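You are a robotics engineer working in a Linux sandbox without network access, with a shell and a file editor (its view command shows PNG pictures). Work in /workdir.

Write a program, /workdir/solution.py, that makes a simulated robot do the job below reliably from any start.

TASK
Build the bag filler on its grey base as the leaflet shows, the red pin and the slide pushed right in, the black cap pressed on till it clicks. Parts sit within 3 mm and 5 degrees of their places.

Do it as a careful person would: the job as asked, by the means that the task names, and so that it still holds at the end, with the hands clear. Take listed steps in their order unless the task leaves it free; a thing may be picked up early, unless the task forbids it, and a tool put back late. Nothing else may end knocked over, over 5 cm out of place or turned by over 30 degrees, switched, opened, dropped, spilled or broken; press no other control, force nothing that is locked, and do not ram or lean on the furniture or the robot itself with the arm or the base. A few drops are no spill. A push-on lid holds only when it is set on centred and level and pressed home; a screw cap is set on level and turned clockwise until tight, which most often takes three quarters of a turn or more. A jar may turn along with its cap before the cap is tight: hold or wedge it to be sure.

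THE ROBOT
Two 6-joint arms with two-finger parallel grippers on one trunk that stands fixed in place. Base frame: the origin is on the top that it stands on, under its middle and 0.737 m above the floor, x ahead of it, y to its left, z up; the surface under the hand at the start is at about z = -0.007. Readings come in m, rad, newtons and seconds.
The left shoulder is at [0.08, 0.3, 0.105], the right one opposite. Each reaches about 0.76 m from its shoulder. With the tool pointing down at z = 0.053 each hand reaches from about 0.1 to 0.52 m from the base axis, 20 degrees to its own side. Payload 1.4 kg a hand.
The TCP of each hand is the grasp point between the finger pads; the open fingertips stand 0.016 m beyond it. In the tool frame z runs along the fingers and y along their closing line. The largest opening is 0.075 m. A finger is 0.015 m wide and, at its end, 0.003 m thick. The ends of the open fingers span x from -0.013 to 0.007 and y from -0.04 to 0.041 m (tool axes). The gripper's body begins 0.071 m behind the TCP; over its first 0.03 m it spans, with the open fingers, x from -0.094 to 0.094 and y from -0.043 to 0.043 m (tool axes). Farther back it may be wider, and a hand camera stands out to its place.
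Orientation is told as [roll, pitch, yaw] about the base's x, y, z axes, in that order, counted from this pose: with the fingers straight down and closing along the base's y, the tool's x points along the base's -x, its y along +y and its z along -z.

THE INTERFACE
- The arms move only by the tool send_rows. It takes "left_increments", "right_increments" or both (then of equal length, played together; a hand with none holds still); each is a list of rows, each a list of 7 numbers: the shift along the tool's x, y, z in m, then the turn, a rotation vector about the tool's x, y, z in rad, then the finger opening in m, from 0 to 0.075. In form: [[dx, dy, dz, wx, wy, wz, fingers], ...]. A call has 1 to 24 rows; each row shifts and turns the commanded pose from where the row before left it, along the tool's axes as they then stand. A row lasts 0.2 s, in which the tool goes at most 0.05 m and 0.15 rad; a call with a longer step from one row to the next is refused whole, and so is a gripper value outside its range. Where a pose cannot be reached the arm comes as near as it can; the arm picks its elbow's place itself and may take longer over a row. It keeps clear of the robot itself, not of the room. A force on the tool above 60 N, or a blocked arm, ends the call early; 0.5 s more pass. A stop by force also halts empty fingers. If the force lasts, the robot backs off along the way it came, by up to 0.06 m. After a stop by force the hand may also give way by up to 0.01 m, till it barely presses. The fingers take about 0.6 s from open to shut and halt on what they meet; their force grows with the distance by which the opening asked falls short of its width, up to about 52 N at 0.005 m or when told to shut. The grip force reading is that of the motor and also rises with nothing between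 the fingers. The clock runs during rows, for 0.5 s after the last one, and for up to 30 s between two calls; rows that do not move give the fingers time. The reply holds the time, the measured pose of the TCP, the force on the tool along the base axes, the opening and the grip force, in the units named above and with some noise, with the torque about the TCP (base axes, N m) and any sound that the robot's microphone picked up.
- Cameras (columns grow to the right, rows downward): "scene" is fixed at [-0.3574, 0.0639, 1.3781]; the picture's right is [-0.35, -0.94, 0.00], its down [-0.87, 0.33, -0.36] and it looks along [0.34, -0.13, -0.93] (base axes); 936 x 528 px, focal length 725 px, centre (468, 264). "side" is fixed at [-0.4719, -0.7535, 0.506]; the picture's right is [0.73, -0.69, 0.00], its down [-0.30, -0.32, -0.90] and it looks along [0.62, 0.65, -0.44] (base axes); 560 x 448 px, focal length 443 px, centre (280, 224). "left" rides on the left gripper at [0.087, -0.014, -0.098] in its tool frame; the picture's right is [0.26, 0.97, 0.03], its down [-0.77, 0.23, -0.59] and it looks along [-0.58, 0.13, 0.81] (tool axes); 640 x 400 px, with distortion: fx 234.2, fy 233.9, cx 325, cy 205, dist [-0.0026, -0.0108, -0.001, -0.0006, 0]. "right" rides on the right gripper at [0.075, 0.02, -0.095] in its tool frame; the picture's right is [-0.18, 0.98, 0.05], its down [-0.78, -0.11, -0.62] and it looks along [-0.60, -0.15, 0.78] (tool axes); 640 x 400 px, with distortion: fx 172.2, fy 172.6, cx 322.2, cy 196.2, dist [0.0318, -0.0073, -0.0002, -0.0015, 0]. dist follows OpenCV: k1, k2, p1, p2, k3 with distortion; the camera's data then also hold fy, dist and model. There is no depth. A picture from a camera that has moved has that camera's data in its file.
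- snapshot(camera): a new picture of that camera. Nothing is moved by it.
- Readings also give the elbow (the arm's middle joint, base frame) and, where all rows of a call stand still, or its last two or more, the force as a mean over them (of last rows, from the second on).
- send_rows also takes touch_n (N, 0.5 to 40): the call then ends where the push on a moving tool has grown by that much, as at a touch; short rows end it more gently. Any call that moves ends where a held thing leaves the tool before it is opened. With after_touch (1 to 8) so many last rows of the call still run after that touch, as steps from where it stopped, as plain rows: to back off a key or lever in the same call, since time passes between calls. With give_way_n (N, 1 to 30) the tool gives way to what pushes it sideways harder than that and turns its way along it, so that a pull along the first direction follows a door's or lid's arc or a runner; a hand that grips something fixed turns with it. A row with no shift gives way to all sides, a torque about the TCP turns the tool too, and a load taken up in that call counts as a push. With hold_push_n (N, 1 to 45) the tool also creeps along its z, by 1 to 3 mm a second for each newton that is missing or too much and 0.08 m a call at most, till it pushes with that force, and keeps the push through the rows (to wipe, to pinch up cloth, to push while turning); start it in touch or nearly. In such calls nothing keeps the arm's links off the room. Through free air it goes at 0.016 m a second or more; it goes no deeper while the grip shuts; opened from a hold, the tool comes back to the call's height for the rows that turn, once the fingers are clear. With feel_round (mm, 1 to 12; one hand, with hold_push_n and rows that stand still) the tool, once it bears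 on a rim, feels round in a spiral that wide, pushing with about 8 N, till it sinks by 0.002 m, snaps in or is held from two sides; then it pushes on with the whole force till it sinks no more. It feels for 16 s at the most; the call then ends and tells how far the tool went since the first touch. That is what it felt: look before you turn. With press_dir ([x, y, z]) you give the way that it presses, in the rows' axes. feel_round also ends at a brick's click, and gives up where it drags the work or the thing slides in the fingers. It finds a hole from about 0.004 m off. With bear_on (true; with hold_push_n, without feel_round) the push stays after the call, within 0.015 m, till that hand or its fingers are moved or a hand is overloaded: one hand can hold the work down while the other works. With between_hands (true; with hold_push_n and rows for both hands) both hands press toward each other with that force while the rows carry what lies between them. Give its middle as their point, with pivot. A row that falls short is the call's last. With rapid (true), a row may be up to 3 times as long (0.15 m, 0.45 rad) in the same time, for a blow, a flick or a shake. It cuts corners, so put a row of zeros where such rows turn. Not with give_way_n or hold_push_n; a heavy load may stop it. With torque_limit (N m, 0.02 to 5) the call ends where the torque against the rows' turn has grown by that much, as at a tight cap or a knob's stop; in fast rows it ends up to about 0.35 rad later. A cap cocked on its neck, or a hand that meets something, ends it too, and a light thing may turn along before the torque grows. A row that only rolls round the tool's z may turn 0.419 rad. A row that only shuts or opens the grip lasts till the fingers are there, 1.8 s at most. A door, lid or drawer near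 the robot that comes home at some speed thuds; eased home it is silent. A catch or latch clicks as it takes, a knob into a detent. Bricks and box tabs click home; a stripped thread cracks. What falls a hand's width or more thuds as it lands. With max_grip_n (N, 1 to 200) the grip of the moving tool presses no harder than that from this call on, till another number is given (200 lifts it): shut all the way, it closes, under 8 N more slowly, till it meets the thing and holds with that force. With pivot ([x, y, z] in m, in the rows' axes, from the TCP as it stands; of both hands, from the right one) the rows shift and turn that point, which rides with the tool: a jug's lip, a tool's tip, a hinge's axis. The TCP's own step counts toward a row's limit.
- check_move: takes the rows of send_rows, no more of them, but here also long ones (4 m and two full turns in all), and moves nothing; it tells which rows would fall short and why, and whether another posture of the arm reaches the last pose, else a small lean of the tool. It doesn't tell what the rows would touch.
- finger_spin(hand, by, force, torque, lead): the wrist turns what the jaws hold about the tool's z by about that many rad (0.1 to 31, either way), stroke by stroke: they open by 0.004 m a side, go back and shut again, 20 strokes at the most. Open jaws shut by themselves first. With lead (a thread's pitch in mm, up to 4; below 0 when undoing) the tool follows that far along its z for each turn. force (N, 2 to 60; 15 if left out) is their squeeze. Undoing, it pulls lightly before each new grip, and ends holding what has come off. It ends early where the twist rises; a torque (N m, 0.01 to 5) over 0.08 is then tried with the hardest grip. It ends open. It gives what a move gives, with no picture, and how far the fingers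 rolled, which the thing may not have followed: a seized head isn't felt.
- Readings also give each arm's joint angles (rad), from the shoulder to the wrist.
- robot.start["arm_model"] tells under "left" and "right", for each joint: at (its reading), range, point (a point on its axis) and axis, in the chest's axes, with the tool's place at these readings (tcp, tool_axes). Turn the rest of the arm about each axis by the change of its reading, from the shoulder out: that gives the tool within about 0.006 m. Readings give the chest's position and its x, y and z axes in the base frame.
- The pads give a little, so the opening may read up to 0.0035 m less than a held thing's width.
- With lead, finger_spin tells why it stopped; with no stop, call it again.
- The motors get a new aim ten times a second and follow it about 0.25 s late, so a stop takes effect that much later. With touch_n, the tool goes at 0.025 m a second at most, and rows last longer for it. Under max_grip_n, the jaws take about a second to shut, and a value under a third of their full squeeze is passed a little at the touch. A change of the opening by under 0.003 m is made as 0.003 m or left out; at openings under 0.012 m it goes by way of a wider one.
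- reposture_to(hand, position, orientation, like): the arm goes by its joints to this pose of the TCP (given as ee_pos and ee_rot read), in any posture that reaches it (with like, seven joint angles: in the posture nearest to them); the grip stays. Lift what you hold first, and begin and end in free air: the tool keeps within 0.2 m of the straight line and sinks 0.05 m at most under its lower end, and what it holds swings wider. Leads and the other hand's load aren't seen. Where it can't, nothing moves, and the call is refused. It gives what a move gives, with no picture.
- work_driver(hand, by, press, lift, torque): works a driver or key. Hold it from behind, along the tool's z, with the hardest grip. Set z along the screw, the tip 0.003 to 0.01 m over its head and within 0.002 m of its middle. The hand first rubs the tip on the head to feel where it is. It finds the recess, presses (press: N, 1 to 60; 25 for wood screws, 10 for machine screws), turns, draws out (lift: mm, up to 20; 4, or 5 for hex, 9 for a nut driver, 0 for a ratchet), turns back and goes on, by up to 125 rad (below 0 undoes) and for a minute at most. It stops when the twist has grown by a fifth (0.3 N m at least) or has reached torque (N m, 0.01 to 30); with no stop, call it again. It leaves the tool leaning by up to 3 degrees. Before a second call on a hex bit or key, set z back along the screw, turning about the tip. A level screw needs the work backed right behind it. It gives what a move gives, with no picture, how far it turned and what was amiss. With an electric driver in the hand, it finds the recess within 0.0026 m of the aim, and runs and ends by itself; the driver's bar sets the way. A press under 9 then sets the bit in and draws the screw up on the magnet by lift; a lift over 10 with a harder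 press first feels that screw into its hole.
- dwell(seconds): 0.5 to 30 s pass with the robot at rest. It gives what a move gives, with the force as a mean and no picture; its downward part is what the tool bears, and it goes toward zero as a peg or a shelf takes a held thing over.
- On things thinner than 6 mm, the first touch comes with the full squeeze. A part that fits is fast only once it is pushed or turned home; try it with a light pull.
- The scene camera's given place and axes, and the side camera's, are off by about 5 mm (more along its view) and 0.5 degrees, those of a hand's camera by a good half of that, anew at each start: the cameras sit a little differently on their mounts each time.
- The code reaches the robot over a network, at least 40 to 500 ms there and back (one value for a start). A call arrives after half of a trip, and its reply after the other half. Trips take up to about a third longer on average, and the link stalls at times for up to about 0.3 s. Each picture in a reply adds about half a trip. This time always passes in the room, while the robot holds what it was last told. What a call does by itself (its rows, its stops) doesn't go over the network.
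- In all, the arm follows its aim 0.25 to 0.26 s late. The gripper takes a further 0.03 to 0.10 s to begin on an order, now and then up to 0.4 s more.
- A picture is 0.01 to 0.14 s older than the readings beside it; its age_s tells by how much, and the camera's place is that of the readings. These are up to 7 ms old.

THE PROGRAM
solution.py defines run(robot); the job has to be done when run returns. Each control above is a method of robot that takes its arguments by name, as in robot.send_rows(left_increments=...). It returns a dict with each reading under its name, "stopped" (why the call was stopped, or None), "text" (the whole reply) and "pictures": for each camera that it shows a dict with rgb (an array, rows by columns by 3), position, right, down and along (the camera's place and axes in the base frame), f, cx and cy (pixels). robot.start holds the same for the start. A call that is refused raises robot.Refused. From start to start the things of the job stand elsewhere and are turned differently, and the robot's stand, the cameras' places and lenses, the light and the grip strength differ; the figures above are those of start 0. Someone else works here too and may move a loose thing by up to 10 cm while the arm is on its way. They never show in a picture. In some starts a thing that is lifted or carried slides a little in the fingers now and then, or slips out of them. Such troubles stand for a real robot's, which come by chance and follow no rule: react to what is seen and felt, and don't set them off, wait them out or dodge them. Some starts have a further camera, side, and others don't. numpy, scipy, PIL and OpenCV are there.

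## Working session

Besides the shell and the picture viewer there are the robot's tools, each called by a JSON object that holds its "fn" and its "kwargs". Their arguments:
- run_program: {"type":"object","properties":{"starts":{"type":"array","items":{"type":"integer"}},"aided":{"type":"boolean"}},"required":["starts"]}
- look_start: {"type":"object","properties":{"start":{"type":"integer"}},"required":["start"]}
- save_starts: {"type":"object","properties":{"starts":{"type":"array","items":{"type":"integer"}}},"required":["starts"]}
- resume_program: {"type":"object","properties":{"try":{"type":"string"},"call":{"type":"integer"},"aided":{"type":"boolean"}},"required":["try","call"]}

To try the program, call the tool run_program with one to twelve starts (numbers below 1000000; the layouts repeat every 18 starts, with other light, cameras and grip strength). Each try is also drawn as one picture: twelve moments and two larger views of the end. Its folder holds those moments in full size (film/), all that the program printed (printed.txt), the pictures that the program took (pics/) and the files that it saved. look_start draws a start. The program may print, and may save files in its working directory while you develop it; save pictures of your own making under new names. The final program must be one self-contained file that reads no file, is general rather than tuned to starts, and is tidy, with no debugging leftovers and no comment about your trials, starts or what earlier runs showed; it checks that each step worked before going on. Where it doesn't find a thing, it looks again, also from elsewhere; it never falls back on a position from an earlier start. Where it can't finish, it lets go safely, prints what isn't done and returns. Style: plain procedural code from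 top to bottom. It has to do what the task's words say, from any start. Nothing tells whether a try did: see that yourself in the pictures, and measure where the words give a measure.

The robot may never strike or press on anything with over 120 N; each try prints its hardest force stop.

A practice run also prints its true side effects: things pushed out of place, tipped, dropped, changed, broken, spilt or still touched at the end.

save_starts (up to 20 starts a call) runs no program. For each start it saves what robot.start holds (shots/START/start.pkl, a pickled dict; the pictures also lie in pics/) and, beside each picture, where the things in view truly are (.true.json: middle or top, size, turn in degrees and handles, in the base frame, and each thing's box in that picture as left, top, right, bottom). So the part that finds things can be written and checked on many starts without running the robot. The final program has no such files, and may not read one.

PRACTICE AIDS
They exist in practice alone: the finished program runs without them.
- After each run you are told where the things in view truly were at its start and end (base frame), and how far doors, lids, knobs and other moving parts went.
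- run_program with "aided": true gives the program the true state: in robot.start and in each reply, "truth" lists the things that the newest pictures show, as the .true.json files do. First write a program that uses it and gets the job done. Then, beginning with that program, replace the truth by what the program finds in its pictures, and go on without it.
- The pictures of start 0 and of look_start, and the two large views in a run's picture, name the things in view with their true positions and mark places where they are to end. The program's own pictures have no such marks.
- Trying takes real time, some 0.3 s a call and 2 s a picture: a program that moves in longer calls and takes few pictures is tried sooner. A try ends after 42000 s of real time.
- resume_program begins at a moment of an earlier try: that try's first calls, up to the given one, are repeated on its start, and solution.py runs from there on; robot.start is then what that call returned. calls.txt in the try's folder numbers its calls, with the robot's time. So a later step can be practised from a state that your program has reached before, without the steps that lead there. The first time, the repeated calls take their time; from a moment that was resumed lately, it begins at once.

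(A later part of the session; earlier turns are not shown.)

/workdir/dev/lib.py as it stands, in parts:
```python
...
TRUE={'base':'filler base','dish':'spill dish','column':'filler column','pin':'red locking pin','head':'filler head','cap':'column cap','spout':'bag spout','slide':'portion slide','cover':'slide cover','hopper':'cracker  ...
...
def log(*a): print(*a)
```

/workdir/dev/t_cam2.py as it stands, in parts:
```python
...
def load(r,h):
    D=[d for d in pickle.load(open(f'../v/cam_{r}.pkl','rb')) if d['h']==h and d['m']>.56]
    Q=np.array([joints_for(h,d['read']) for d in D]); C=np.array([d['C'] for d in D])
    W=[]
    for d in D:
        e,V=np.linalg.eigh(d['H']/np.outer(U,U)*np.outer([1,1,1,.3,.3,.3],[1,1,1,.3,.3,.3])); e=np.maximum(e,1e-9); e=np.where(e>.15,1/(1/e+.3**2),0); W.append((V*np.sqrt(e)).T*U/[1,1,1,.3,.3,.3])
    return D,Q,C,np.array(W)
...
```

```bash
cd /workdir/dev; cat p10_find.py; cat harness.py; cat brief.sh; ls ../runs | tail -20
```

```text
# ---------------------------------------------------------------- finding things anywhere on the table
# A colour is a range of three logarithms, taken against the table: brightness, red over green and blue over green.

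GREY = [(-0.15, 0.12), (-0.12, 0.25)]
PATCHES = {
    "leaflet": ((0, -22, 132), 160, [(-9, 9)] + GREY),
    "hopper": ((0, 0, 60), 35, [(-0.9, 9), (0.45, 9), (-9, -0.3)]),
    "lid": ((0, 0, 8), 42, [(0.3, 9)] + GREY),
    "board": ((0, 0, 8), 135, [(-0.7, 9), (0.1, 0.4), (-0.8, -0.2)]),
    "base": ((0, 0, 11), 70, [(-1.3, 0.1), (-0.15, 0), (0.13, 0.3)]),
    "spout": ((0, 0, 40), 22, [(-0.9, 9), (-0.05, 0.45), (-9, -0.7)]),
    "slide": ((0, 5, 15), 35, [(0.25, 9)] + GREY),
    "head": ((70, 0, 35), 35, [(-2, 9), (-9, -0.45), (-0.2, 0.4)]),
    "pin": ((0, 0, 7.5), 7, [(-0.9, 9), (0.6, 9), (-0.4, 0.6)]),
    "cap": ((0, 0, 8), 11, [(-9, -0.55)] + GREY),
    "dish": ((0, 0, 10), 40, [(-0.7, 9)] + GREY),
    "cover": ((0, 0, 8), 28, [(-9, 9)] + GREY),
    "column": ((0, 0, 104), 13, [(-9, -0.45)] + GREY),
}
SURE = {"leaflet": 0.27, "board": 0.3, "pin": 0.3, "column": 0.4, "head": 0.42, "spout": 0.42}
CRADLED = shift(-0.0705, -0.126, 0.024) @ turn(0, -np.pi / 2)
CELL = 0.005
TOP = np.stack(np.meshgrid(np.arange(-27, 135) * CELL, np.arange(-141, 177) * CELL, 0, indexing="ij"), -1)[:, :, 0]


def prepared(world, view):
    """The view with its camera's pose, what may block it, its colours and its edges.

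    None where it shows too little of the table, or where it is not yet known well which way the camera looked."""
    then = {**world, "read": view["read"]}
    view = {**view, "eye": where(then, view["camera"]), "things": blockers(then, view)}
    table = apply(where(world, "table"), TOP[27:125:3, 60:300 if known(world, "leaflet") else 225:3].reshape(-1, 3))
    pixels = project(view, apply(inv(view["eye"]), table))
    seen = in_picture(view, pixels) & unhidden(view["eye"][:3, 3], table, view["things"] + surroundings(world)[-2:-1])
    swivel = influence(then, view["camera"])[3:]
    if seen.sum() < 10 or np.trace(swivel @ world["cov"] @ swivel.T) > np.radians(2) ** 2:
        return None
    logs = np.log(view["tone"] / np.median(sample(view["tone"], pixels[None, seen])[0], 0)) * 2
    colours = np.dstack([logs.max(2), logs[..., 0] - logs[..., 1], logs[..., 2] - logs[..., 1]])
    directions = edge_directions(view["tone"], 0.4)
    length = np.linalg.norm(directions, axis=2, keepdims=True)
    strong = blurred(np.dstack([directions, length]) * length ** 2, 1.2)
    return {**view, "colours": colours, "directions": directions, "strong": strong}


def usable(world, views):
    return [view for view in (prepared(world, view) for view in views) if view]


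def clarity(view, points):
    """The pixels of the points, and how clearly the view shows them, from 0 to 1."""
    eye = view["eye"][:3, 3]
    pixels = project(view, apply(inv(view["eye"]), points))
    seen = in_picture(view, pixels)
    seen[seen] = unhidden(eye, points[seen], view["things"])
    return pixels, seen * np.minimum(view["f"][0] * 2 * MM / np.linalg.norm(points - eye, axis=1), 1) ** 2


def likeness(view, name, pixels):
    """How much the pixels have the colour of the thing's patch, from 0 to 1."""
    colours, (low, high) = sample(view["colours"], pixels), np.array(PATCHES[name][2]).T
    return np.exp(-(((colours - np.clip(colours, low, high)) / [0.17, 0.09, 0.09]) ** 2).sum(-1))


def nearness(world, name, points):
    """A weight that is less for points far from where the thing has fallen, if it has."""
    if name not in world["fallen"]:
        return 1.0
    return 0.5 + 0.5 * np.exp(-(np.linalg.norm(points[..., :2] - world["fallen"][name], axis=-1) / 0.22) ** 4)


def likely_tiles(world, name, views, height, width):
    """Middles of squares at this height where the views show the thing's colour and bent edges, the best first."""
    points = apply(where(world, "table"), TOP.reshape(-1, 3) + UP * (height + 3 * MM))
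    coarse, size, sums = points.reshape(TOP.shape)[1::3, 1::3], PATCHES[name][1] * MM / CELL, 0
    plumb = points.reshape(TOP.shape)[:, :, None] - np.linspace(0, height - 2 * MM, 3)[:, None] * UP
    open_table = gaps(surroundings(world, ["board", "base"])[:-1], plumb, 0.0, 0.01) > 6 * MM
    for view in views:
        pixels = project(view, apply(inv(view["eye"]), points)).reshape(TOP.shape[:2] + (2,))
        weights = clarity(view, coarse.reshape(-1, 3))[1].reshape(coarse.shape[:2]).repeat(3, 0).repeat(3, 1)
        weights = weights / (1 if view["camera"] != "scene camera" else 3)
        unexplained = open_table & (cv2.erode(weights, np.ones((5, 5))) > 0)
        edges = blurred(sample(view["strong"], pixels) * unexplained[..., None], 0.8 * size)
        bent = edges[..., 2] - np.linalg.norm(edges[..., :2], axis=2)
        sums = sums + np.dstack([likeness(view, name, pixels) * weights, bent * weights, weights])
    inner, outer = (means[..., :2] / (means[..., 2:] + 0.1) for means in (blurred(sums, 0.5 * size), blurred(sums, 1.3 * size)))
    heat = ((inner[..., 0] - 0.6 * outer[..., 0]) * np.tanh(inner[..., 1] / 0.08) * open_table).ravel() * nearness(world, name, points)
    for other, furthest in (("base", 0.75), ("board", 0.95)):
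        if known(world, other):
            heat = heat * (1 - (np.linalg.norm(points - where(world, other)[:3, 3], axis=1) / furthest) ** 4).clip(0)
    points = points[np.argsort(-heat)[:(heat > max(0.01, 0.2 * heat.max())).sum()]]
    tiles = np.c_[np.round(points[:, :2] / width) * width, points[:, 2] - 3 * MM]
    return tiles[np.sort(np.unique(tiles.round(3), axis=0, return_index=True)[1])]


def best_views(views, point, radius):
    """The clearest view of the scene camera and the clearest of the hands' for a thing there, each with its weight."""
    around = point + 0.012 * UP + np.vstack([np.zeros(3), about_z(6)[:, :3, 0] * 0.7 * radius])
    rated = sorted([(clarity(view, around)[1].mean(), view) for view in views], key=lambda pair: -pair[0])
    scene, hands = ([pair for pair in rated if (pair[1]["camera"] == "scene camera") == kind] for kind in (True, False))
    return [pair for pair in scene[:1] + hands[:2] if pair[0] > max(0.1, 0.4 * rated[0][0])]


def rough_poses(world, name, rated, rest, spot, step):
    """Poses near the spot in which the thing's edges run most like those in the views, each with its score."""
    body, patch = BODY[name], np.array(PATCHES[name][0]) * MM
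    moves = np.stack(np.meshgrid(*[np.arange(-8, 9) * step] * 2, 0), -1).reshape(-1, 3)
    moves[:, 2] = top_under(world, spot + moves) * (name in PARTS)
    alike = symmetry(name) if abs(rest[2, 2]) > 0.99 else 1
    headings = np.arange(-2, -1.1, 0.05) if name == "leaflet" else np.arange(0, 6.28 / alike, 0.3 if alike > 4 else 0.1)
    poses = shift(spot) @ turn(2, headings) @ shift(-apply(rest, patch)) @ rest
    scores = np.zeros((len(poses), len(moves)))
    for weight, view in rated:
        to_camera = inv(view["eye"]).astype(np.float32)
        blur = min(8.0, 0.55 * step * view["f"][0] / np.linalg.norm(apply(to_camera, spot)))
        directions = blurred(view["directions"], blur) * np.hypot(1, blur / 1.6)
        ray = unit(spot - view["eye"][:3, 3])
        things = [(other, pose) for other, pose in view["things"] if other["radius"] + 1.5 * body["radius"]
                  > np.linalg.norm(np.cross(ray, apply(pose, other["middle"]) - spot))] * int(body["radius"] > 0.09)
        for i, pose in enumerate(poses):
            edges = visible_edges(view, view["eye"], body, pose, [(body, pose)] + things, 120)
            if len(edges[0]) > 11:
                moved = apply(to_camera @ pose, edges[0]) + (moves @ to_camera[:3, :3].T)[:, None]
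                normals = edge_pixels(view, view["eye"], pose, *edges)[1]
                scores[i] += weight * edge_agreement(directions, project(view, moved), normals)
    best = scores.max(1) / sum(weight for weight, _ in rated)
    tops = np.flatnonzero((best >= np.roll(best, 1)) & (best >= np.roll(best, -1)) & (best > 0.8 * best.max()))
    return [(best[i], shift(moves[scores[i].argmax()]) @ poses[i]) for i in tops[np.argsort(-best[tops])][:3]]


def evidence(name, rated, pose):
    """How well the edges in the views agree with the thing's, and how well its colour does; 1 leaves little doubt."""
    body, (patch, radius, _) = BODY[name], PATCHES[name]
    inside = apply(pose, body["inside"][np.linalg.norm(body["inside"] / MM - patch, axis=1) < 1.2 * radius][:60])
    moves = np.stack(np.meshgrid(*[np.arange(-3, 4)] * 2), -1).reshape(-1, 1, 2)
    ratings = np.zeros((len(rated), 2))
    for i, (_, view) in enumerate(rated):
        things = [thing for thing in view["things"] if thing[0] is not body]
        edges = visible_edges(view, view["eye"], body, pose, [(body, pose)] + things)
        if len(edges[0]) > 11:
            pixels, normals, _ = edge_pixels(view, view["eye"], pose, *edges)
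            agreement = edge_agreement(view["directions"], pixels + moves, normals) - 1.6 / np.sqrt(len(normals))
            pixels, weights = clarity({**view, "things": things}, inside)
            colours = likeness(view, name, pixels[None] + moves[agreement.argmax()])[0]
            ratings[i] = agreement.max(), colours @ weights / (weights.sum() + 1e-6)
    edges, colour = np.average(ratings, 0, [weight for weight, _ in rated])
    colour = (colour + ratings[:, 1].max()) / 2
    return edges / (0.85 + 0.45 / len(rated)) / SURE.get(name, 0.5), min(1.0, colour + 0.4)


def try_pose(world, name, rated, pose, slack):
    """Fits the thing to the views from this pose. Gives how well it agrees with them, and the world with that fit.

    The base's own edges and grey may pass for a shiny part, so a fit of one there counts for less."""
    trial, body = at_readings(world, rated[0][1]["read"]), BODY[name]
    tilt = 12 if name in world["fallen"] else {"head": 7, "pin": 3, "column": 1}.get(name, 0.3) + 4 * (abs(pose[2, 2]) < 0.99)
    believe(trial, name, "table", inv(where(world, "table")) @ pose, spread(300, 300, 0.5 * tilt, 0, 0, 0))
    doubt(trial, name, spread(0, 0, 0, tilt, tilt, 3), apply(trial["value"][name], body["middle"]))
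    relative = influence(trial, name) - influence(trial, rated[0][1]["camera"])
    learn(trial, moving(relative, apply(pose, body["middle"]))[:2], np.zeros(2), [slack] * 2)
    if not recognise(trial, [view for _, view in rated], [name]):
        return 0.0, world
    on_base = name in SHINY and top_under(trial, where(trial, name)[None, :3, 3])[0] > 10 * MM
    return np.prod(evidence(name, rated, where(trial, name))) * (0.5 if on_base else 1), at_readings(trial, world["read"])


def top_under(world, points):
    """The height over the table of the board or the base under each point; 0 where there is neither."""
    heights = np.zeros(len(points))
    for name, height in (("base", 12 * MM), ("board", 8 * MM)):
        if known(world, name):
            heights[distance(BODY[name], apply(inv(where(world, name)), points) * [1, 1, 0] + 4 * MM * UP) < 0] = height
    return heights


def loose_parts(world):
    return [name for name in PARTS if world["parent"][name] == "table" and known(world, name)]


def vacant(world, name, pose, slack):
    """Whether the thing could lie in this pose: neither sunk in another one nor within the bore of a loose part."""
    others, middle = placed(world, ["board"]) * (name != "board") + STAND, apply(pose, BODY[name]["middle"])
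    bores = [where(world, other)[:3, 3] for other in loose_parts(world) if other in ("spout", "slide", "cover", "hopper")]
    return (gaps(others, apply(pose, BODY[name]["inside"][:600]), 0.0) > -slack
            and all(np.linalg.norm((bore - middle)[:2]) > 0.015 for bore in bores))


def find(world, name, views, enough=0.4, rounds=5):
    """Searches the views for a thing whose place is not known. Gives how well it agrees with them; 0 if not found."""
    body, views = BODY[name], usable(world, views)
    patch, step = np.array(PATCHES[name][0]) * MM, np.clip(body["radius"] / 14, 2.5 * MM, 0.01)
    batches, best = [], (enough, None)
    if name == "pin" and known(world, "board"):
        pose = where(world, "board") @ CRADLED
        rated = best_views(views, pose[:3, 3], body["radius"])
        if rated and evidence(name, rated, pose)[1] > 0.8:
            believe(world, name, "board", CRADLED, spread(2, 3, 1, 2, 1, 4))
            attach(world, name, "table")
            return 0.9
    for unusual, rest in enumerate(rest_poses(name) if views else []):
        tiles = likely_tiles(world, name, views, apply(rest, patch)[2], 16 * step)
        batches += [(i + 3.5 * bool(unusual), 0.75 if unusual else 1.0, rest, tiles[8 * i:8 * i + 8]) for i in range(rounds)]
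    for order, trust, rest, tiles in sorted(batches, key=lambda batch: batch[0]):
        if order >= rounds or best[0] > (1 - 0.04 * order if trust == 1 else 0.6):
            continue
        guesses = []
        for spot in tiles:
            rated = best_views(views, spot, body["radius"])
            for score, pose in rough_poses(world, name, rated, rest, spot, step) if rated else []:
                if vacant(world, name, pose, step + 2 * MM):
                    guesses.append((trust * score / SURE.get(name, 0.5) * evidence(name, rated, pose)[1], pose))
        for score, pose in sorted(guesses, key=lambda guess: -guess[0])[:4]:
            rated = best_views(views, apply(pose, patch), body["radius"])
            if rated and score > 0.2 + 0.6 * best[0]:
                quality, fitted = try_pose(world, name, rated, pose, 0.5 * step + 2 * MM)
                best = max(best, (trust * quality * nearness(world, name, pose[:3, 3]), fitted), key=lambda result: result[0])
    world.update(best[1] or {})
    return best[0] if best[1] else 0.0


# ======================================================== DEV HARNESS
import pickle as _pk, time as _time, base64 as _b64, zlib as _zl, sys as _sys
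np.set_printoptions(linewidth=220, formatter={'float': lambda x: f'{x:.1f}'})
U = np.array([1e3] * 3 + [57.3] * 3)
TRUE={'base':'filler base','dish':'spill dish','column':'filler column','pin':'red locking pin','head':'filler head','cap':'column cap','spout':'bag spout','slide':'portion slide','cover':'slide cover','hopper':'cracker hopper','lid':'hopper lid','board':'filler parts board','leaflet':'filler leaflet'}
DEV = {"calls": 0, "log": [], "fits": [], "pics": 0, "truth": {}, "file": None, "t0": _time.time()}
def log(*a):
    if DEV["file"] is None: DEV["file"] = open("log.txt", "w")
    print(f'[{DEV["calls"]}]', *a, file=DEV["file"], flush=True)
class Logged:
    def __init__(s, robot): s.robot, s.start, s.Refused = robot, robot.start, robot.Refused
    def __getattr__(s, name):
        def call(**kw):
            r = getattr(s.robot, name)(**kw); DEV["calls"] += 1
            if name == "snapshot": DEV["pics"] += 1
            if r.get("truth"):
                ts = r["truth"]["things"] if isinstance(r["truth"], dict) else r["truth"]
                if name == "snapshot": DEV["truth"] = {n: t for t in ts for n, k in TRUE.items() if k == t["name"]}
            extra = [l for l in r["text"].split("\n") if l.strip() and "joints allow" not in l and not l.startswith(("left_", "right_", "clock", "chest", "stops so far"))] if name != "snapshot" else []
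            if extra and not DEV.get("quiet"): log("   ", name, {k: v for k, v in kw.items() if "increments" not in k}, " | ".join(extra)[:400])
            DEV["log"].append((DEV["calls"], name, kw, {k: v for k, v in r.items() if k != "pictures"}))
            return r
        return call
def bare(world): return {k: v for k, v in world.items() if k != "robot"}
def checkpoint(world, label):
    _pk.dump(bare(world), open(f'cp_{DEV["calls"]:04d}_{label}.pkl', "wb")); log("== checkpoint", label, f'{_time.time() - DEV["t0"]:.0f}s')
def restored(robot):
    world = _pk.loads(_zl.decompress(_b64.b64decode(RESUME[1]))); world["robot"] = robot; world["fallen"] = {}; DEV["calls"] = RESUME[0]
    robot.start = {**robot.start, "pictures": {h: robot.robot.snapshot(camera=h)["pictures"][h] for h in HANDS}}; DEV["calls"] += 2; return world
def true_pose(n, t):
    R = turn(2, np.radians(t['yaw']))
    if n == 'pin': R = R @ turn(0, -np.pi / 2)
    return shift(t['centre']) @ R @ shift(-BODY[n]['middle'])
def off_truth(world, n):
    t = DEV["truth"].get(n)
    if t is None or not known(world, n): return ""
    p = where(world, n); yaw = np.degrees(np.arctan2(p[1, 0], p[0, 0]))
    return f'err {(apply(p, BODY[n]["middle"]) - t["centre"]) * 1e3} yaw {(yaw - t["yaw"] + 45) % 90 - 45:.1f} tilt {np.degrees(np.arccos(np.clip(p[2, 2], -1, 1))):.1f}/{t["tilt"]}'
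_see, _fit = see, fit
def see(world, camera):
    view = _see(world, camera); view["id"] = DEV["calls"]
    if not DEV.get("nopics"):
        _pk.dump({**view, "rgb": view["rgb"].astype("u1"), "tone": None}, open(f'view_{view["id"]:04d}.pkl', "wb"))
    return view
_rec = recognise
def small(w): return {k: (dict(w[k]) if isinstance(w[k], dict) else w[k].astype("f4") if k == "cov" else w[k]) for k in ("value", "parent", "read", "opening", "mount", "cov")}
def fit(world, view, shapes):
    match, fitted = _fit(world, view, shapes); DEV.setdefault("m", []).append(match); return match, fitted
def recognise(world, views, names, others=(), **kw):
    before = small(world); was = where(world, names[0]); DEV["m"] = []; ok = _rec(world, views, names, others, **kw)
    if not DEV.get("mute"):
        with open("fits.pkl", "ab") as f:
            for v in views: _pk.dump((v.get("id"), names, max(DEV["m"]), before, {k: v for k, v in small(world).items() if k != "cov"}, DEV["truth"]), f)
        ms = " ".join("/".join(f"{m * 100:.0f}" for m in DEV["m"][i:i + len(views)]) for i in range(0, len(DEV["m"]), len(views)))
        if not (DEV.get("brief") and ok and names[0] == "base"): log(" see", ",".join(v["camera"][0] + str(v.get("id")) for v in views), names[0] + "+" * (len(names) - 1), ms, "moved" if ok else "NOT SEEN", between(was, where(world, names[0])) * U, off_truth(world, names[0]))
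    return ok
def finish():
    _pk.dump(DEV["log"], open("log.pkl", "wb")); log("end", f'{_time.time() - DEV["t0"]:.0f}s', DEV["pics"], "pics")
def from_truth(world):
    ts = world["robot"].start["truth"]; ts = ts["things"] if isinstance(ts, dict) else ts
    T = {n: t for t in ts for n, k in TRUE.items() if k == t["name"]}; T = {**KNOWN, **T}
    z = T["base"]["foot_top_z"][0]; d = spread(5, 5, .3, .2, .2, 2)
    for n, t in T.items():
        p = shift(0, 0, -z) @ true_pose(n, t)
        if n in ("board", "leaflet") or abs(p[2, 3]) < 0.002: p[2, 3] = 0
        believe(world, n, "table", nudged(p, world["dice"].normal(0, 1, 6) * spread(3, 3, 0, 0, 0, 1)), d)
def state(w,h,label,ref=None):
    r=w['reply']; log(label,'pos',between(ref,w['read'][h])*U if ref is not None else '', 'lead',np.degrees(lead(w,h)),'F',np.array(r.get(h+'_mean force',r[h+'_wrist_force'])))
def off_goal(w,n):
    g=goal_of(w,n); b=where(w,'base')[:3,:3]; d=between(g,where(w,n)); return np.r_[d[:3]@b,d[3:]@b]*U
def calibrate(w):
    for h in HANDS: fit_fingers(w,{**view_of(w['robot'].start['pictures'][h]),'camera':h+' camera'},h)
    for h in HANDS: park(w,h)
    for h in HANDS:
        for side in ((0,HANDS[h],1.5),(-1,0,0.8),(0,0,1)):
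            v=look_at(w,[h],outline_of(w,'base'),[side],0.24); recognise(w,[v],['base'])
        log(h,np.degrees(w['value'][h+' error']),w['value']['table'][2,3]*1e3)
        park(w,h)
#!/bin/bash
# brief.sh RUNDIR : one line per part
grep -vE " see | touch| drag | erect| push |^\[[0-9]+\]     [0-9]|let go| hover" ../runs/$1/log.txt | awk '/checkpoint dish/{f=1} f' | sed -E 's/ \[[-0-9. ]+\]//g; s/([0-9]\.[0-9])[0-9]+/\1/g; s/ +/ /g; s/send_rows \{\} //; s/hand out of reach, approached as far as the arm can: row [0-9]+ //; s/ spots 0//; s/ cost//; s/; short by.*//' | cut -c1-90 | awk '/checkpoint/{printf "\n%s %s: ", $1, $4; next} {printf "%s; ", $0}'; echo
026_start15
026_start16
026_start17
026_start5
026_start9
027_start11
028_start1
028_start10
028_start11
028_start14
028_start15
028_start24
028_start3
028_start4
029_start10
029_start11
029_start15
029_start20
029_start25
029_start3
```

```bash
cd /workdir/dev; for s in 11 15; do echo "=== $s"; ./brief.sh 029_start$s | cut -c1-1800; done
```

```text
=== 11

[42] dish: [45] dish right 1.1; [55] DROP dish; [57] the dish has slipped out of the fingers; [62] find dish 0.9 2s; [64] dish right 1.4; [73] grip won't do False; [73] set down; [86] dish right 0.8; [110] relax; 
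[115] column: [120] hole True; [120] column left 9.2 spots 1; [131] set down; [132] DROP column; [134] the column has slipped out of the fingers; [138] find column 0.6 7s; [143] hole True; [143] column right 2.4; [171] relax; 
[176] pin: [179] pin right 4.1; [195] DROP pin; [197] the pin has slipped out of the fingers; [202] find pin 0.7 1s; [204] pin left inf; [208] find pin 0.7 2s; [210] pin left 8.4; [239] relax; [251] press right 1.6; [258] pressed 0.7; [260] still dish 0.2; 
[260] head: [264] head left 2.9; [293] relax; 
[299] cap: [303] cap right 4.0; [311] right (row 2: the arm would meet the robot's body; [317] cap left 6.3 spots 1; [329] set down; [330] DROP cap; [332] the cap has slipped out of the fingers; [337] find cap 0.7 2s; [339] cap right 2.4; [365] relax; [380] relax; [391] press right 4.0; [394] heard: snap; [399] pressed 1.0; 
[399] spout: [402] spout right 1.2; [415] DROP spout; [417] the spout has slipped out of the fingers; 
[419] slide: [423] slide right 1.7; [433] DROP slide; [435] the slide has slipped out of the fingers; [440] find slide 1.3 5s; [442] slide right 1.7; [467] relax; [479] press right 1.9; [486] pressed 0.2; 
[486] cover: [489] cover left 2.7; [503] DROP cover; [504] heard: thud; [505] the cover has slipped out of the fingers; [510] find cover 0.5 40s; [512] cover left inf; [515] cover left inf; [518] cover left inf; [521] cover left inf; [525] find cover 0.6 11s; [527] cover right 1.9; [538] cover right 2.1; [545] right (row 2: the arm would meet the robot's body; [551] cover right 3.2; [560] cover right 4.2; [576] cover left 4.8 spots 1; [594] cover right 4.9 spots 1; [612] cover right 5.5 spots 1; [619] right (row 1: the arm would meet the robot's body; 
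[625] end: [625] end 1762s 195 pics; 
=== 15

[40] dish: [43] dish left 1.1; [55] DROP dish; [57] the dish has slipped out of the fingers; [62] find dish 0.4 22s; [64] dish left 0.4; [88] relax; 
[93] column: [98] hole True; [98] column left 2.7; [112] DROP column; [114] the column has slipped out of the fingers; [124] find column 0.7 10s; [128] hole True; [128] column left 9.2 spots 1; [140] set down; [159] hole True; [159] column left 3.2; [188] relax; 
[193] pin: [195] find pin 0.0 2s; [198] find pin 0.9 1s; [199] find pin 0.9 0s; [200] find pin 0.9 0s; [201] find pin 0.9 1s; [202] find pin 0.9 1s; [203] find pin 0.9 1s; [204] find pin 0.9 1s; [208] head left 5.9 spots 1; [219] set down; [235] find pin 0.0 0s; [238] find pin 0.9 0s; [240] pin left 8.5 spots 1; [248] left (row 2: the arm would meet the robot's body; [254] pin right 10.1 spots 1; [263] right (row 2: the arm would meet the other arm; [270] pin right 8.7 spots 1; [285] DROP pin; [287] the pin has slipped out of the fingers; [292] find pin 0.0 1s; [295] find pin 0.0 1s; [298] find pin 0.6 1s; [301] find pin 0.6 2s; [304] find pin 0.8 4s; [307] find pin 0.5 2s; [310] find pin 0.0 3s; [313] find pin 0.4 4s; [316] find pin 0.5 4s; [319] find pin 0.0 3s; [320] find pin 0.0 3s; [323] find pin 0.0 4s; [327] find pin 0.0 3s; [330] find pin 0.0 5s; [330] locate FAILED pin; 
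[334] end: [334] end 1144s 131 pics; 
```

```bash
cd /workdir/dev; cat lib.py | cut -c1-220 | head -70
```

```text
import pickle,json,glob,os,sys,time
ORDER=open('/workdir/dev/order.txt').read().split()
for f in ORDER: exec(compile(open(f'/workdir/dev/{f}.py').read(),f,'exec'))
np.set_printoptions(precision=2,suppress=True,linewidth=200)
TRUE={'base':'filler base','dish':'spill dish','column':'filler column','pin':'red locking pin','head':'filler head','cap':'column cap','spout':'bag spout','slide':'portion slide','cover':'slide cover','hopper':'cracker 
def truth(s):
    out={}
    for f in glob.glob(f'/workdir/shots/{s}/pics/*.true.json'):
        for t in json.load(open(f))['things']: out[t['name']]=t
    return {n:out[k] for n,k in TRUE.items() if k in out}
def true_pose(n,t):
    R=turn(2,np.radians(t['yaw']))
    if n=='pin': R=R@turn(0,-np.pi/2)
    return shift(t['centre'])@R@shift(-BODY[n]['middle'])
class Stub:
    def __init__(s,n): s.start=pickle.load(open(f'/workdir/shots/{n}/start.pkl','rb'))
STARTS=sorted(int(f.split('/')[-2]) for f in glob.glob('/workdir/shots/*/start.pkl'))
def tile(ims,w):
    ims=list(ims)
    while len(ims)%w: ims.append(np.zeros_like(ims[0]))
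    return np.vstack([np.hstack(ims[i:i+w]) for i in range(0,len(ims),w)])
def draw(world,view,names,px=360,centre=None,size=None,label='',dots=True):
    cam=where(world,view['camera']); n=names[0]
    c=apply(where(world,n),BODY[n]['middle']) if centre is None else centre; size=size or BODY[n]['radius']*2.3+.01
    e=cam[:3,3]; z=unit(c-e); x=unit(np.cross(z,[0.001,0,1])); y=np.cross(z,x)
    a,b=np.meshgrid(*[np.linspace(-size/2,size/2,px)]*2)
    uv=project(view,apply(inv(cam),c+a[...,None]*x+b[...,None]*y)); im=sample(view['rgb'],uv)*in_picture(view,uv,0)[...,None]
    im=((im.clip(0,255)/255)**0.65*255).astype('u1')[...,::-1].copy()
    for k,(n,o,P,T) in enumerate(edge_pieces(world,view,shapes_of([n for n in names if known(world,n)])) if dots else []):
        d=apply(where(world,n),P)-e; d=d/(d@z)[:,None]*np.linalg.norm(c-e)
        for u,v in zip(d@x,d@y): cv2.circle(im,(int(((u/size+.5)*(px-1))*16),int(((v/size+.5)*(px-1))*16)),12,[(255,0,255),(0,200,0),(0,120,255)][k%3],-1,cv2.LINE_AA,4)
    cv2.putText(im,str(label),(4,16),0,0.5,(0,0,0),3); cv2.putText(im,str(label),(4,16),0,0.5,(0,255,255),1)
    return im
U=np.array([1e3]*3+[57.3]*3)
LAYOUTS=[0,1,2,3,4,5,24,7,8,9,10,11,12,13,14,15,16,17]
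def true_world(s):
    w=new_world(Stub(s)); T={}
    for k in STARTS:
        if k%18==s%18: T={**truth(k),**T}
    T.update(truth(s)); z=T['base']['foot_top_z'][0]; w['value']['table']=shift(0,0,z); d=spread(1,1,.3,.2,.2,1)
    for n,t in T.items():
        p=true_pose(n,t)
        if n=='column' and t['tilt']>45: p=shift(t['centre'])@turn(2,np.radians(t['yaw']))@turn(0,np.pi/2)@shift(-BODY[n]['middle'])
        if n in('board','leaflet'): p[2,3]=z
        believe(w,n,'table',shift(0,0,-z)@p,d)
    if 'board' not in T: believe(w,'board','table',shift(where(w,'pin')[:3,3]*[1,1,0])@turn(2,np.radians(T['pin']['yaw']))@shift(.0705,.126,0),d)
    if 'leaflet' not in T: believe(w,'leaflet','table',shift(where(w,'base')[:3,3]*[1,1,0]+[.33,0,0])@turn(2,-1.62),d)
    w['doubtful']=set(); w['rightmost']=min(p[1,3] for _,p in placed(w)); return w
def plot(series,w=420,h=300,xl=None,yl=None,label=''):
    im=np.full((h,w,3),255,'u1'); A=np.vstack([np.c_[x,y] for x,y in series]); xl=xl or (A[:,0].min(),A[:,0].max()); yl=yl or (A[:,1].min(),A[:,1].max())
    P=lambda x,y:(int((np.clip(x,*xl)-xl[0])/(xl[1]-xl[0])*(w-20)+10),int(h-10-(np.clip(y,*yl)-yl[0])/(yl[1]-yl[0])*(h-20)))
    cv2.line(im,P(0,yl[0]),P(0,yl[1]),(200,)*3); cv2.line(im,P(xl[0],0),P(xl[1],0),(200,)*3); cv2.rectangle(im,(0,0),(w-1,h-1),(0,0,0))
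    for k,(x,y) in enumerate(series):
        for a,b in zip(x,y): cv2.circle(im,P(a,b),2,[(200,0,0),(0,0,220),(0,150,0),(0,0,0)][k%4],-1)
    cv2.putText(im,f'{label} x{xl[0]:.2g}..{xl[1]:.2g} y{yl[0]:.2g}..{yl[1]:.2g}',(6,14),0,0.45,(0,0,0)); return im
def run_dir(r): return sorted(glob.glob(f'/workdir/runs/{r}*'))[0]
def load_view(r,i):
    v=pickle.load(open(f'{run_dir(r)}/view_{i:04d}.pkl','rb')); v['rgb']=v['rgb'].astype('f4'); v['tone']=np.sqrt(cv2.GaussianBlur(v['rgb'],(0,0),0.6)+8)*8; return v
def load_fits(r):
    out=[]; f=open(f'{run_dir(r)}/fits.pkl','rb')
    while f.peek(1):
        i,names,m,b,a,T=pickle.load(f); b['cov']=b['cov'].astype(float); out.append(dict(id=i,names=names,match=m,before=b,after={**b,**a},truth=T))
    return out
def show(r,items,px=400,cols=4,dots=True):
    """items: (view id, names[, centre offset in first's frame (mm), size mm])"""
    F=load_fits(r); ims=[]
    for it in items:
        f=[f for f in F if f['id']==it[0]][-1]; v=load_view(r,it[0]); w={**f['after'],'read':v['read']}; names=it[1].split('+')
        c,s=(apply(where(w,names[0]),np.array(it[2])*MM),it[3]*MM) if len(it)>2 else (None,None)
        for d in ([0,1] if dots==2 else [dots]): ims.append(draw(w,v,names,px,c,s,f"{it[0]} {f['match']:.2f}",d))
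```

```bash
cd /workdir/dev; tail -n +71 lib.py | cut -c1-200; awk -F'[][]' '$2>=498 && $2<=545' ../runs/029_start11/log.txt | grep -v "base+" | cut -c1-170; python3 - <<'E'
exec(open('lib.py').read())
L=pickle.load(open('/workdir/runs/029_start11/log.pkl','rb'))
last=None
for c,n,kw,r in L:
    if c>=500 and r.get('truth'):
        ts=r['truth']['things'] if isinstance(r['truth'],dict) else r['truth']
        for t in ts:
            if t['name']=='slide cover':
                k=(t['centre'],t['tilt'],t['yaw'])
                if k!=last: print(c,k); last=k
            if t['name']=='filler base' and c in(506,507): print('base',t['centre'],t['yaw'])
E
```

```text
    cv2.imwrite('/workdir/v/a.png',tile(ims,cols))
def load_survey(s):
    st,V,T=pickle.load(open(glob.glob(f'/workdir/runs/*_start{s}/survey.pkl')[-1],'rb'))
    for v in V: v['rgb']=cv2.imdecode(v['rgb'],1).astype('f4'); v['tone']=np.sqrt(cv2.GaussianBlur(v['rgb'],(0,0),0.6)+8)*8
    r=Stub.__new__(Stub); r.start=st; return r,V,{**truth(s),**T}
def joint_log(r):
    """per send_rows call: n, hand, commanded joints per row, measured joints before and after, reply"""
    L=pickle.load(open(run_dir(r)+'/log.pkl','rb')); out=[]; aim={}; last={}
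    s=int(run_dir(r).split('start')[-1]); 
    if os.path.exists(run_dir(r)+'/start.pkl'): st=pickle.load(open(run_dir(r)+'/start.pkl','rb'))
    else: st={h:read_pose(Stub(s).start,h) for h in HANDS}
    aim=dict(st); last=dict(st)
    for n,name,kw,rep in L:
        if name!='send_rows': continue
        h='left' if 'left_increments' in kw else 'right'; P=[aim[h]]
        for row in kw[h+'_increments']: P.append(P[-1]@nudged(np.eye(4),np.array(row[:6])))
        now=read_pose(rep,h); out.append((n,h,joints_for(h,np.array(P)),joints_for(h,last[h]),joints_for(h,now),rep)); last[h]=now
        aim[h]=now if rep['stopped'] or 'out of reach' in rep['text'] else P[-1]
    return out
def joint_read(rep,h):
    q=np.array(rep[h+'_joint angles']); s=HANDS[h]; return np.array([-s*q[0],q[1],q[3]-np.pi/2,q[4],s*(q[5]-np.pi/2),-s*q[6]])
def load_cp(r,label):
    w=pickle.load(open(glob.glob(f'{run_dir(r)}/cp_*{label}.pkl')[0],'rb')); s=int(run_dir(r).split('start')[-1])
    w['fallen']=w.get('fallen') if isinstance(w.get('fallen'),dict) else {}; w['robot']=Stub(s if s in STARTS else [k for k in STARTS if k%18==s%18][0]); return w
def reads_at(r,n):
    L=pickle.load(open(run_dir(r)+'/log.pkl','rb')); rep=[l[3] for l in L if l[0]<=n and l[1]=='send_rows'][-1]; return {h:read_pose(rep,h) for h in HANDS},rep
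def log(*a): print(*a)
[502]  see l502 cover 77 77 74 25 moved [-0.2 0.7 0.3 0.2 -0.1 0.4] err [-0.4 3.3 0.9] yaw 1.3 tilt 0.4/0
[503] DROP cover [-30.0 -67.9 87.9]
[504]     send_rows {} heard: thud
[505] the cover has slipped out of the fingers
[510]  find cover 0.50 40s [173.3 -101.7 33.4]
[512]  see l512 cover 39 55 moved [0.9 -2.8 -7.8 2.2 -6.2 2.9] err [12.5 99.8 -36.7] yaw 6.2 tilt 148.3/0
[512] cover left cost inf spots 0 [13.0 0.0 19.7] [0.0 -0.7 -0.7] [1.0 0.0 0.0]
[515]  see l515 cover 38 55 moved [-1.6 -1.7 -2.2 -1.2 -16.3 2.6] err [13.8 97.8 -40.2] yaw 7.7 tilt 164.6/0
[515] cover left cost inf spots 0 [13.0 0.0 19.7] [0.0 -0.7 -0.7] [1.0 0.0 0.0]
[518]  see l518 cover 23 46 moved [11.2 -0.8 1.4 6.6 21.9 -2.3] err [21.3 98.3 -36.9] yaw 6.0 tilt 142.2/0
[518] cover left cost inf spots 0 [13.0 0.0 19.7] [0.0 -0.7 -0.7] [1.0 0.0 0.0]
[521]  see l521 cover 39 57 moved [4.7 -2.6 -2.4 -6.1 -22.1 3.7] err [29.8 94.4 -41.3] yaw 9.2 tilt 164.8/0
[521] cover left cost inf spots 0 [13.0 0.0 19.7] [0.0 -0.7 -0.7] [1.0 0.0 0.0]
[524]  see l524 cover 37 52 NOT SEEN [0.0 0.0 0.0 0.0 0.0 0.0] err [29.8 94.4 -41.3] yaw 9.2 tilt 164.8/0
[525]  find cover 0.63 11s [6.3 -98.9 7.8]
[527]  see l527 cover 52 52 moved [0.1 0.1 1.3 -0.4 0.1 0.1] err [-149.7 104.5 -33.0] yaw -22.7 tilt 3.7/0
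[527] cover right cost 1.9 spots 0 [7.1 -0.0 24.0] [0.4 0.1 -0.9] [-0.2 1.0 0.0]
[533]  see r533 cover 38 41 NOT SEEN [0.0 0.0 0.0 0.0 0.0 0.0] err [-149.7 104.5 -33.0] yaw -22.7 tilt 3.7/0
[538]  see r538 cover 49 52 moved [-0.1 -0.0 0.6 -0.4 0.0 -0.2] err [-149.8 104.6 -32.4] yaw -22.9 tilt 3.3/0
[538] cover right cost 2.1 spots 0 [9.3 0.0 22.8] [0.2 -0.5 -0.8] [0.9 0.3 0.0]
[542]  see r542 cover 43 47 moved [-0.6 -0.1 0.9 -1.1 -0.3 -3.6] err [-150.5 104.7 -31.5] yaw -26.5 tilt 2.3/0
[544]  see r544 cover 48 52 moved [0.3 0.1 0.2 -0.3 0.1 0.5] err [-150.2 104.8 -31.2] yaw -26.0 tilt 1.9/0
[545]     send_rows {} right hand out of reach, approached as far as the arm can: row 2 (row 2: the arm would meet the robot's body; short by 0.008 m and 0.0 rad)
500 ([0.155, -0.203, 0.003], 0, -107.0)
501 ([0.156, -0.204, 0.053], 0, -107.0)
503 ([0.225, -0.119, 0.241], 13, -104.0)
504 ([0.002, -0.103, 0.008], 175, -115.0)
```

View /workdir/runs/029_start11/film.png

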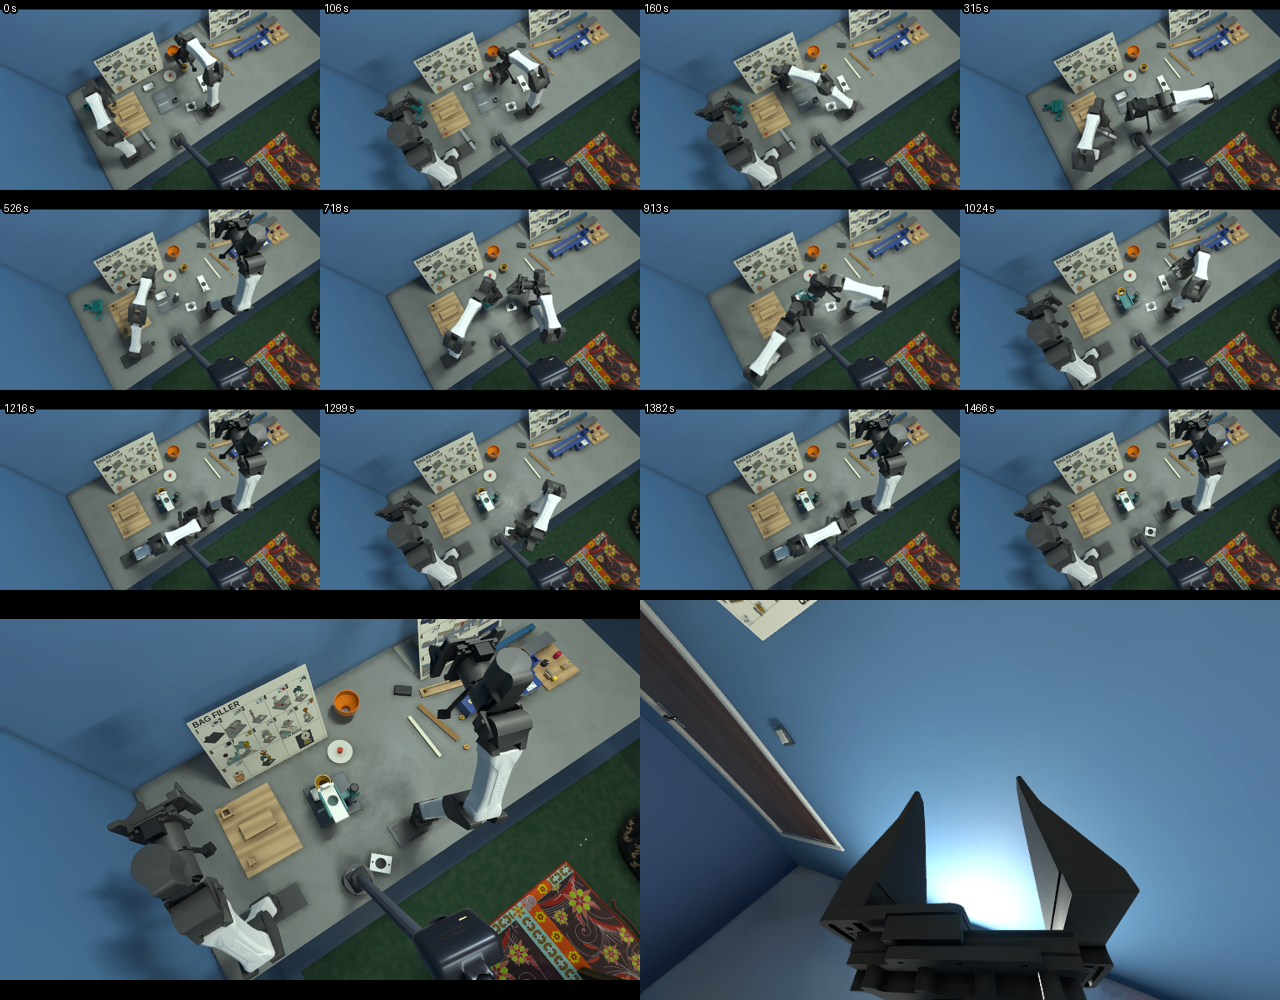

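```bash
cd /workdir/dev; cat > slips.py <<'E'
exec(open('lib.py').read())
import re
for d in sorted(glob.glob('/workdir/runs/'+sys.argv[1])):
    if not os.path.exists(d+'/log.pkl') or not os.path.exists(d+'/log.txt'): continue
    lines=open(d+'/log.txt').read().split('\n'); L=None
    for i,l in enumerate(lines):
        m=re.match(r'\[(\d+)\] the (\w+) has slipped',l)
        if m and not any('DROP' in x for x in lines[max(0,i-3):i]):
            L=L or pickle.load(open(d+'/log.pkl','rb')); c=int(m[1]); out=[]
            for n,name,kw,r in L:
                if c-3<=n<=c and r.get('truth'):
                    ts=r['truth']['things'] if isinstance(r['truth'],dict) else r['truth']
                    for t in ts:
                        if t['name']==TRUE[m[2]]: out.append((n,len([*kw.values()][0]) if name=='send_rows' else 's',t['centre'],t['tilt'],'thud' in r['text']))
            print(d.split('/')[-1],c,m[2],out[-2:])
E
python3 slips.py '02*'
```

```text
025_start1 369 cap [(368, 's', [0.274, 0.244, 0.17], 1, False), (369, 14, [0.274, 0.229, 0.17], 1, False)]
026_start11 65 dish [(64, 1, [0.449, 0.05, 0.002], 0, False), (65, 12, [0.447, 0.051, 0.002], 0, False)]
026_start11 81 dish [(80, 1, [0.447, 0.051, 0.002], 0, False), (81, 12, [0.446, 0.051, 0.002], 0, False)]
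026_start11 98 dish [(97, 's', [0.446, 0.05, 0.052], 0, False), (98, 4, [0.386, -0.019, 0.012], 22, False)]
026_start11 127 dish [(126, 's', [0.405, -0.021, 0.021], 55, False), (127, 1, [0.397, -0.019, 0.011], 20, False)]
026_start11 173 dish [(172, 's', [0.41, -0.024, 0.002], 0, False), (173, 2, [0.41, -0.024, 0.002], 0, False)]
026_start11 201 dish [(200, 3, [0.41, -0.024, 0.002], 0, False), (201, 7, [0.41, -0.024, 0.002], 0, False)]
026_start17 75 dish [(74, 1, [0.28, 0.206, 0.018], 3, False), (75, 12, [0.278, 0.206, 0.02], 0, False)]
028_start1 309 slide [(308, 1, [0.276, -0.023, 0.012], 0, False), (309, 12, [0.278, -0.034, 0.012], 0, False)]
028_start15 181 head [(180, 's', [0.429, 0.491, 0.152], 76, False), (181, 2, [0.459, 0.548, 0.023], 13, False)]
028_start15 296 pin [(295, 's', [0.356, 0.066, 0.029], 91, False), (296, 6, [0.362, 0.082, 0.027], 98, False)]
028_start3 364 head [(363, 's', [0.209, 0.173, 0.07], 9, False), (364, 2, [0.2, 0.173, 0.024], 15, False)]
029_start3 256 head [(255, 's', [0.346, 0.062, 0.182], 6, False), (256, 9, [0.236, 0.193, 0.022], 14, False)]
```

```bash
cd /workdir/dev; ./brief.sh 029_start25 | cut -c1-2200 | grep -E "pin:|slide:"; awk -F'[][]' '$2>=385 && $2<=425' ../runs/029_start25/log.txt | cut -c1-150
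```

```text
[254] pin: [258] pin left 3.1; [273] DROP pin; [275] the pin has slipped out of the fingers; [285] press left 1.0; [291] pressed 2.1e-15; [298] press left 1.0; [304] pressed 3.4e-14; [310] press left 1.0; [316] pressed 3.2e-14; [322] press left 1.0; [328] pressed 3.0e-14; [328] pin right 4.7; [339] pin left 4.7; [357] find pin 0.6 1s; [359] pin left 14.4 spots 1; [379] pin left 17.5; [395] pin right 17.4; [412] pin left 19.0; [429] pin left 23.9 spots 1; [445] pin left 24.9 spots 1; [463] pin left 16.0 spots 1; [474] left (row 6: joint 6 at its end (1 is at the shoulder); [482] find base 0.9 4s; [486] pin left 12.7; [514] relax; [526] press left 0.8; [532] pressed 0.2; [534] still dish 0.4; 
[729] slide: [732] slide left 1.9; [745] DROP slide; [746] heard: thud; [747] the slide has slipped out of the fingers; [752] find slide 0.7 2s; [754] slide left 2.5; [770] slide left 4.8; [785] slide left 5.6 spots 1; [800] slide left 6.2; [815] slide right 6.0 spots 1; [833] slide left 8.1 spots 1; [850] slide left 8.4; [865] slide right 8.4 spots 1; [882] slide left 9.4 spots 1; [901] slide left 9.8; [917] slide left 9.9 spots 1; 
[385]  see l385 pin 65 63 moved [0.2 0.0 0.1 0.5 0.3 0.0] err [-2.3 -0.1 -1.0] yaw -0.4 tilt 89.3/90
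[395]  see l395 pin 61 67 moved [-2.5 -1.7 0.2 -0.7 -0.9 5.2] err [-3.3 6.5 -0.3] yaw -1.4 tilt 88.3/90
[395] pin right cost 17.4 spots 0 [-6.0 -0.0 11.0] [0.0 1.0 -0.0] [1.0 0.0 0.0]
[400]  see r400 pin 57 66 moved [0.6 -4.3 0.7 9.0 0.9 -4.9] err [-3.2 0.0 -0.9] yaw -5.6 tilt 91.3/90
[403]  see r403 pin 70 78 moved [-1.2 2.1 -0.6 -0.4 0.1 5.5] err [-3.8 4.7 -2.6] yaw 0.0 tilt 91.3/90
[412]  see l412 pin 34 68 moved [7.2 17.4 1.1 -3.3 -8.6 -2.1] err [-4.1 1.2 2.8] yaw 12.2 tilt 82.2/90
[412] pin left cost 19.0 spots 0 [2.7 0.0 9.8] [-0.0 0.9 0.4] [-1.0 -0.0 -0.0]
[417]  see l417 pin 69 72 moved [1.8 0.6 -2.1 2.8 -1.9 -0.0] err [-2.3 1.7 1.2] yaw 2.6 tilt 81.1/90
[419]  see l419 pin 68 75 moved [6.5 -0.5 -2.4 7.8 -3.0 -4.5] err [3.4 -1.4 -0.9] yaw -2.0 tilt 80.4/90
```

```bash
cd /workdir/dev; cat slides.py | cut -c1-220; cat creep.py | cut -c1-220
```

```text
from lib import *
for d in sorted(sum([glob.glob(f'/workdir/runs/{r}') for r in sys.argv[1:]],[])):
    r=d.split('/')[-1]; F=[]; f=open(d+'/fits.pkl','rb')
    while f.peek(1): F.append(pickle.load(f))
    out=''; seen=set()
    for i,ns,m,b,a,T in F:
        n=ns[0]
        if len(ns)>1 or b['parent'][n] not in HANDS: continue
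        key=a['value'][n].tobytes()
        if key in seen: continue
        seen.add(key); m=a['value'][n]@inv(b['value'][n]); p=(apply(m,PADS)-PADS)*1e3; g=DOWN@b['read'][b['parent'][n]][:3,:3]
        if np.hypot(p[0],p[2])>3.4 or abs(m[0,2])>0.07: out+=f" {n}[{i}] {p[0]:.0f},{p[2]:.0f},{np.degrees(m[0,2]):.0f};"
    print(r[:3],r[9:],out)
from lib import *
names=sys.argv[1].split(',')
for d in sorted(sum([glob.glob(f'/workdir/runs/{r}') for r in sys.argv[2:]],[])):
    r=d.split('/')[-1]; F=[]; f=open(d+'/fits.pkl','rb')
    while f.peek(1): F.append(pickle.load(f))
    L=pickle.load(open(d+'/log.pkl','rb')); out=''; 
    gf=max(l[3].get(h+'_gripper_force',0) for l in L for h in HANDS)
    for n in names:
        first=None; seen=set(); out+=f' | {n}:'
        for i,ns,m,b,a,T in F:
            if ns!=[n]: continue
            if b['parent'][n] not in HANDS: first=None; continue
            key=a['value'][n].tobytes()
            if key in seen: continue
            seen.add(key)
            if first is None: first=b['value'][n]; out+=f" [{i} w{b['opening'][b['parent'][n]]*1e3:.1f}]"
            m=a['value'][n]@inv(first); p=(apply(m,PADS)-PADS)*1e3; out+=f" {p[0]:.0f},{p[2]:.0f},{np.degrees(m[0,2]):.0f}"
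    print(r[:3],r[9:],f'{gf:.0f}N',out)
```

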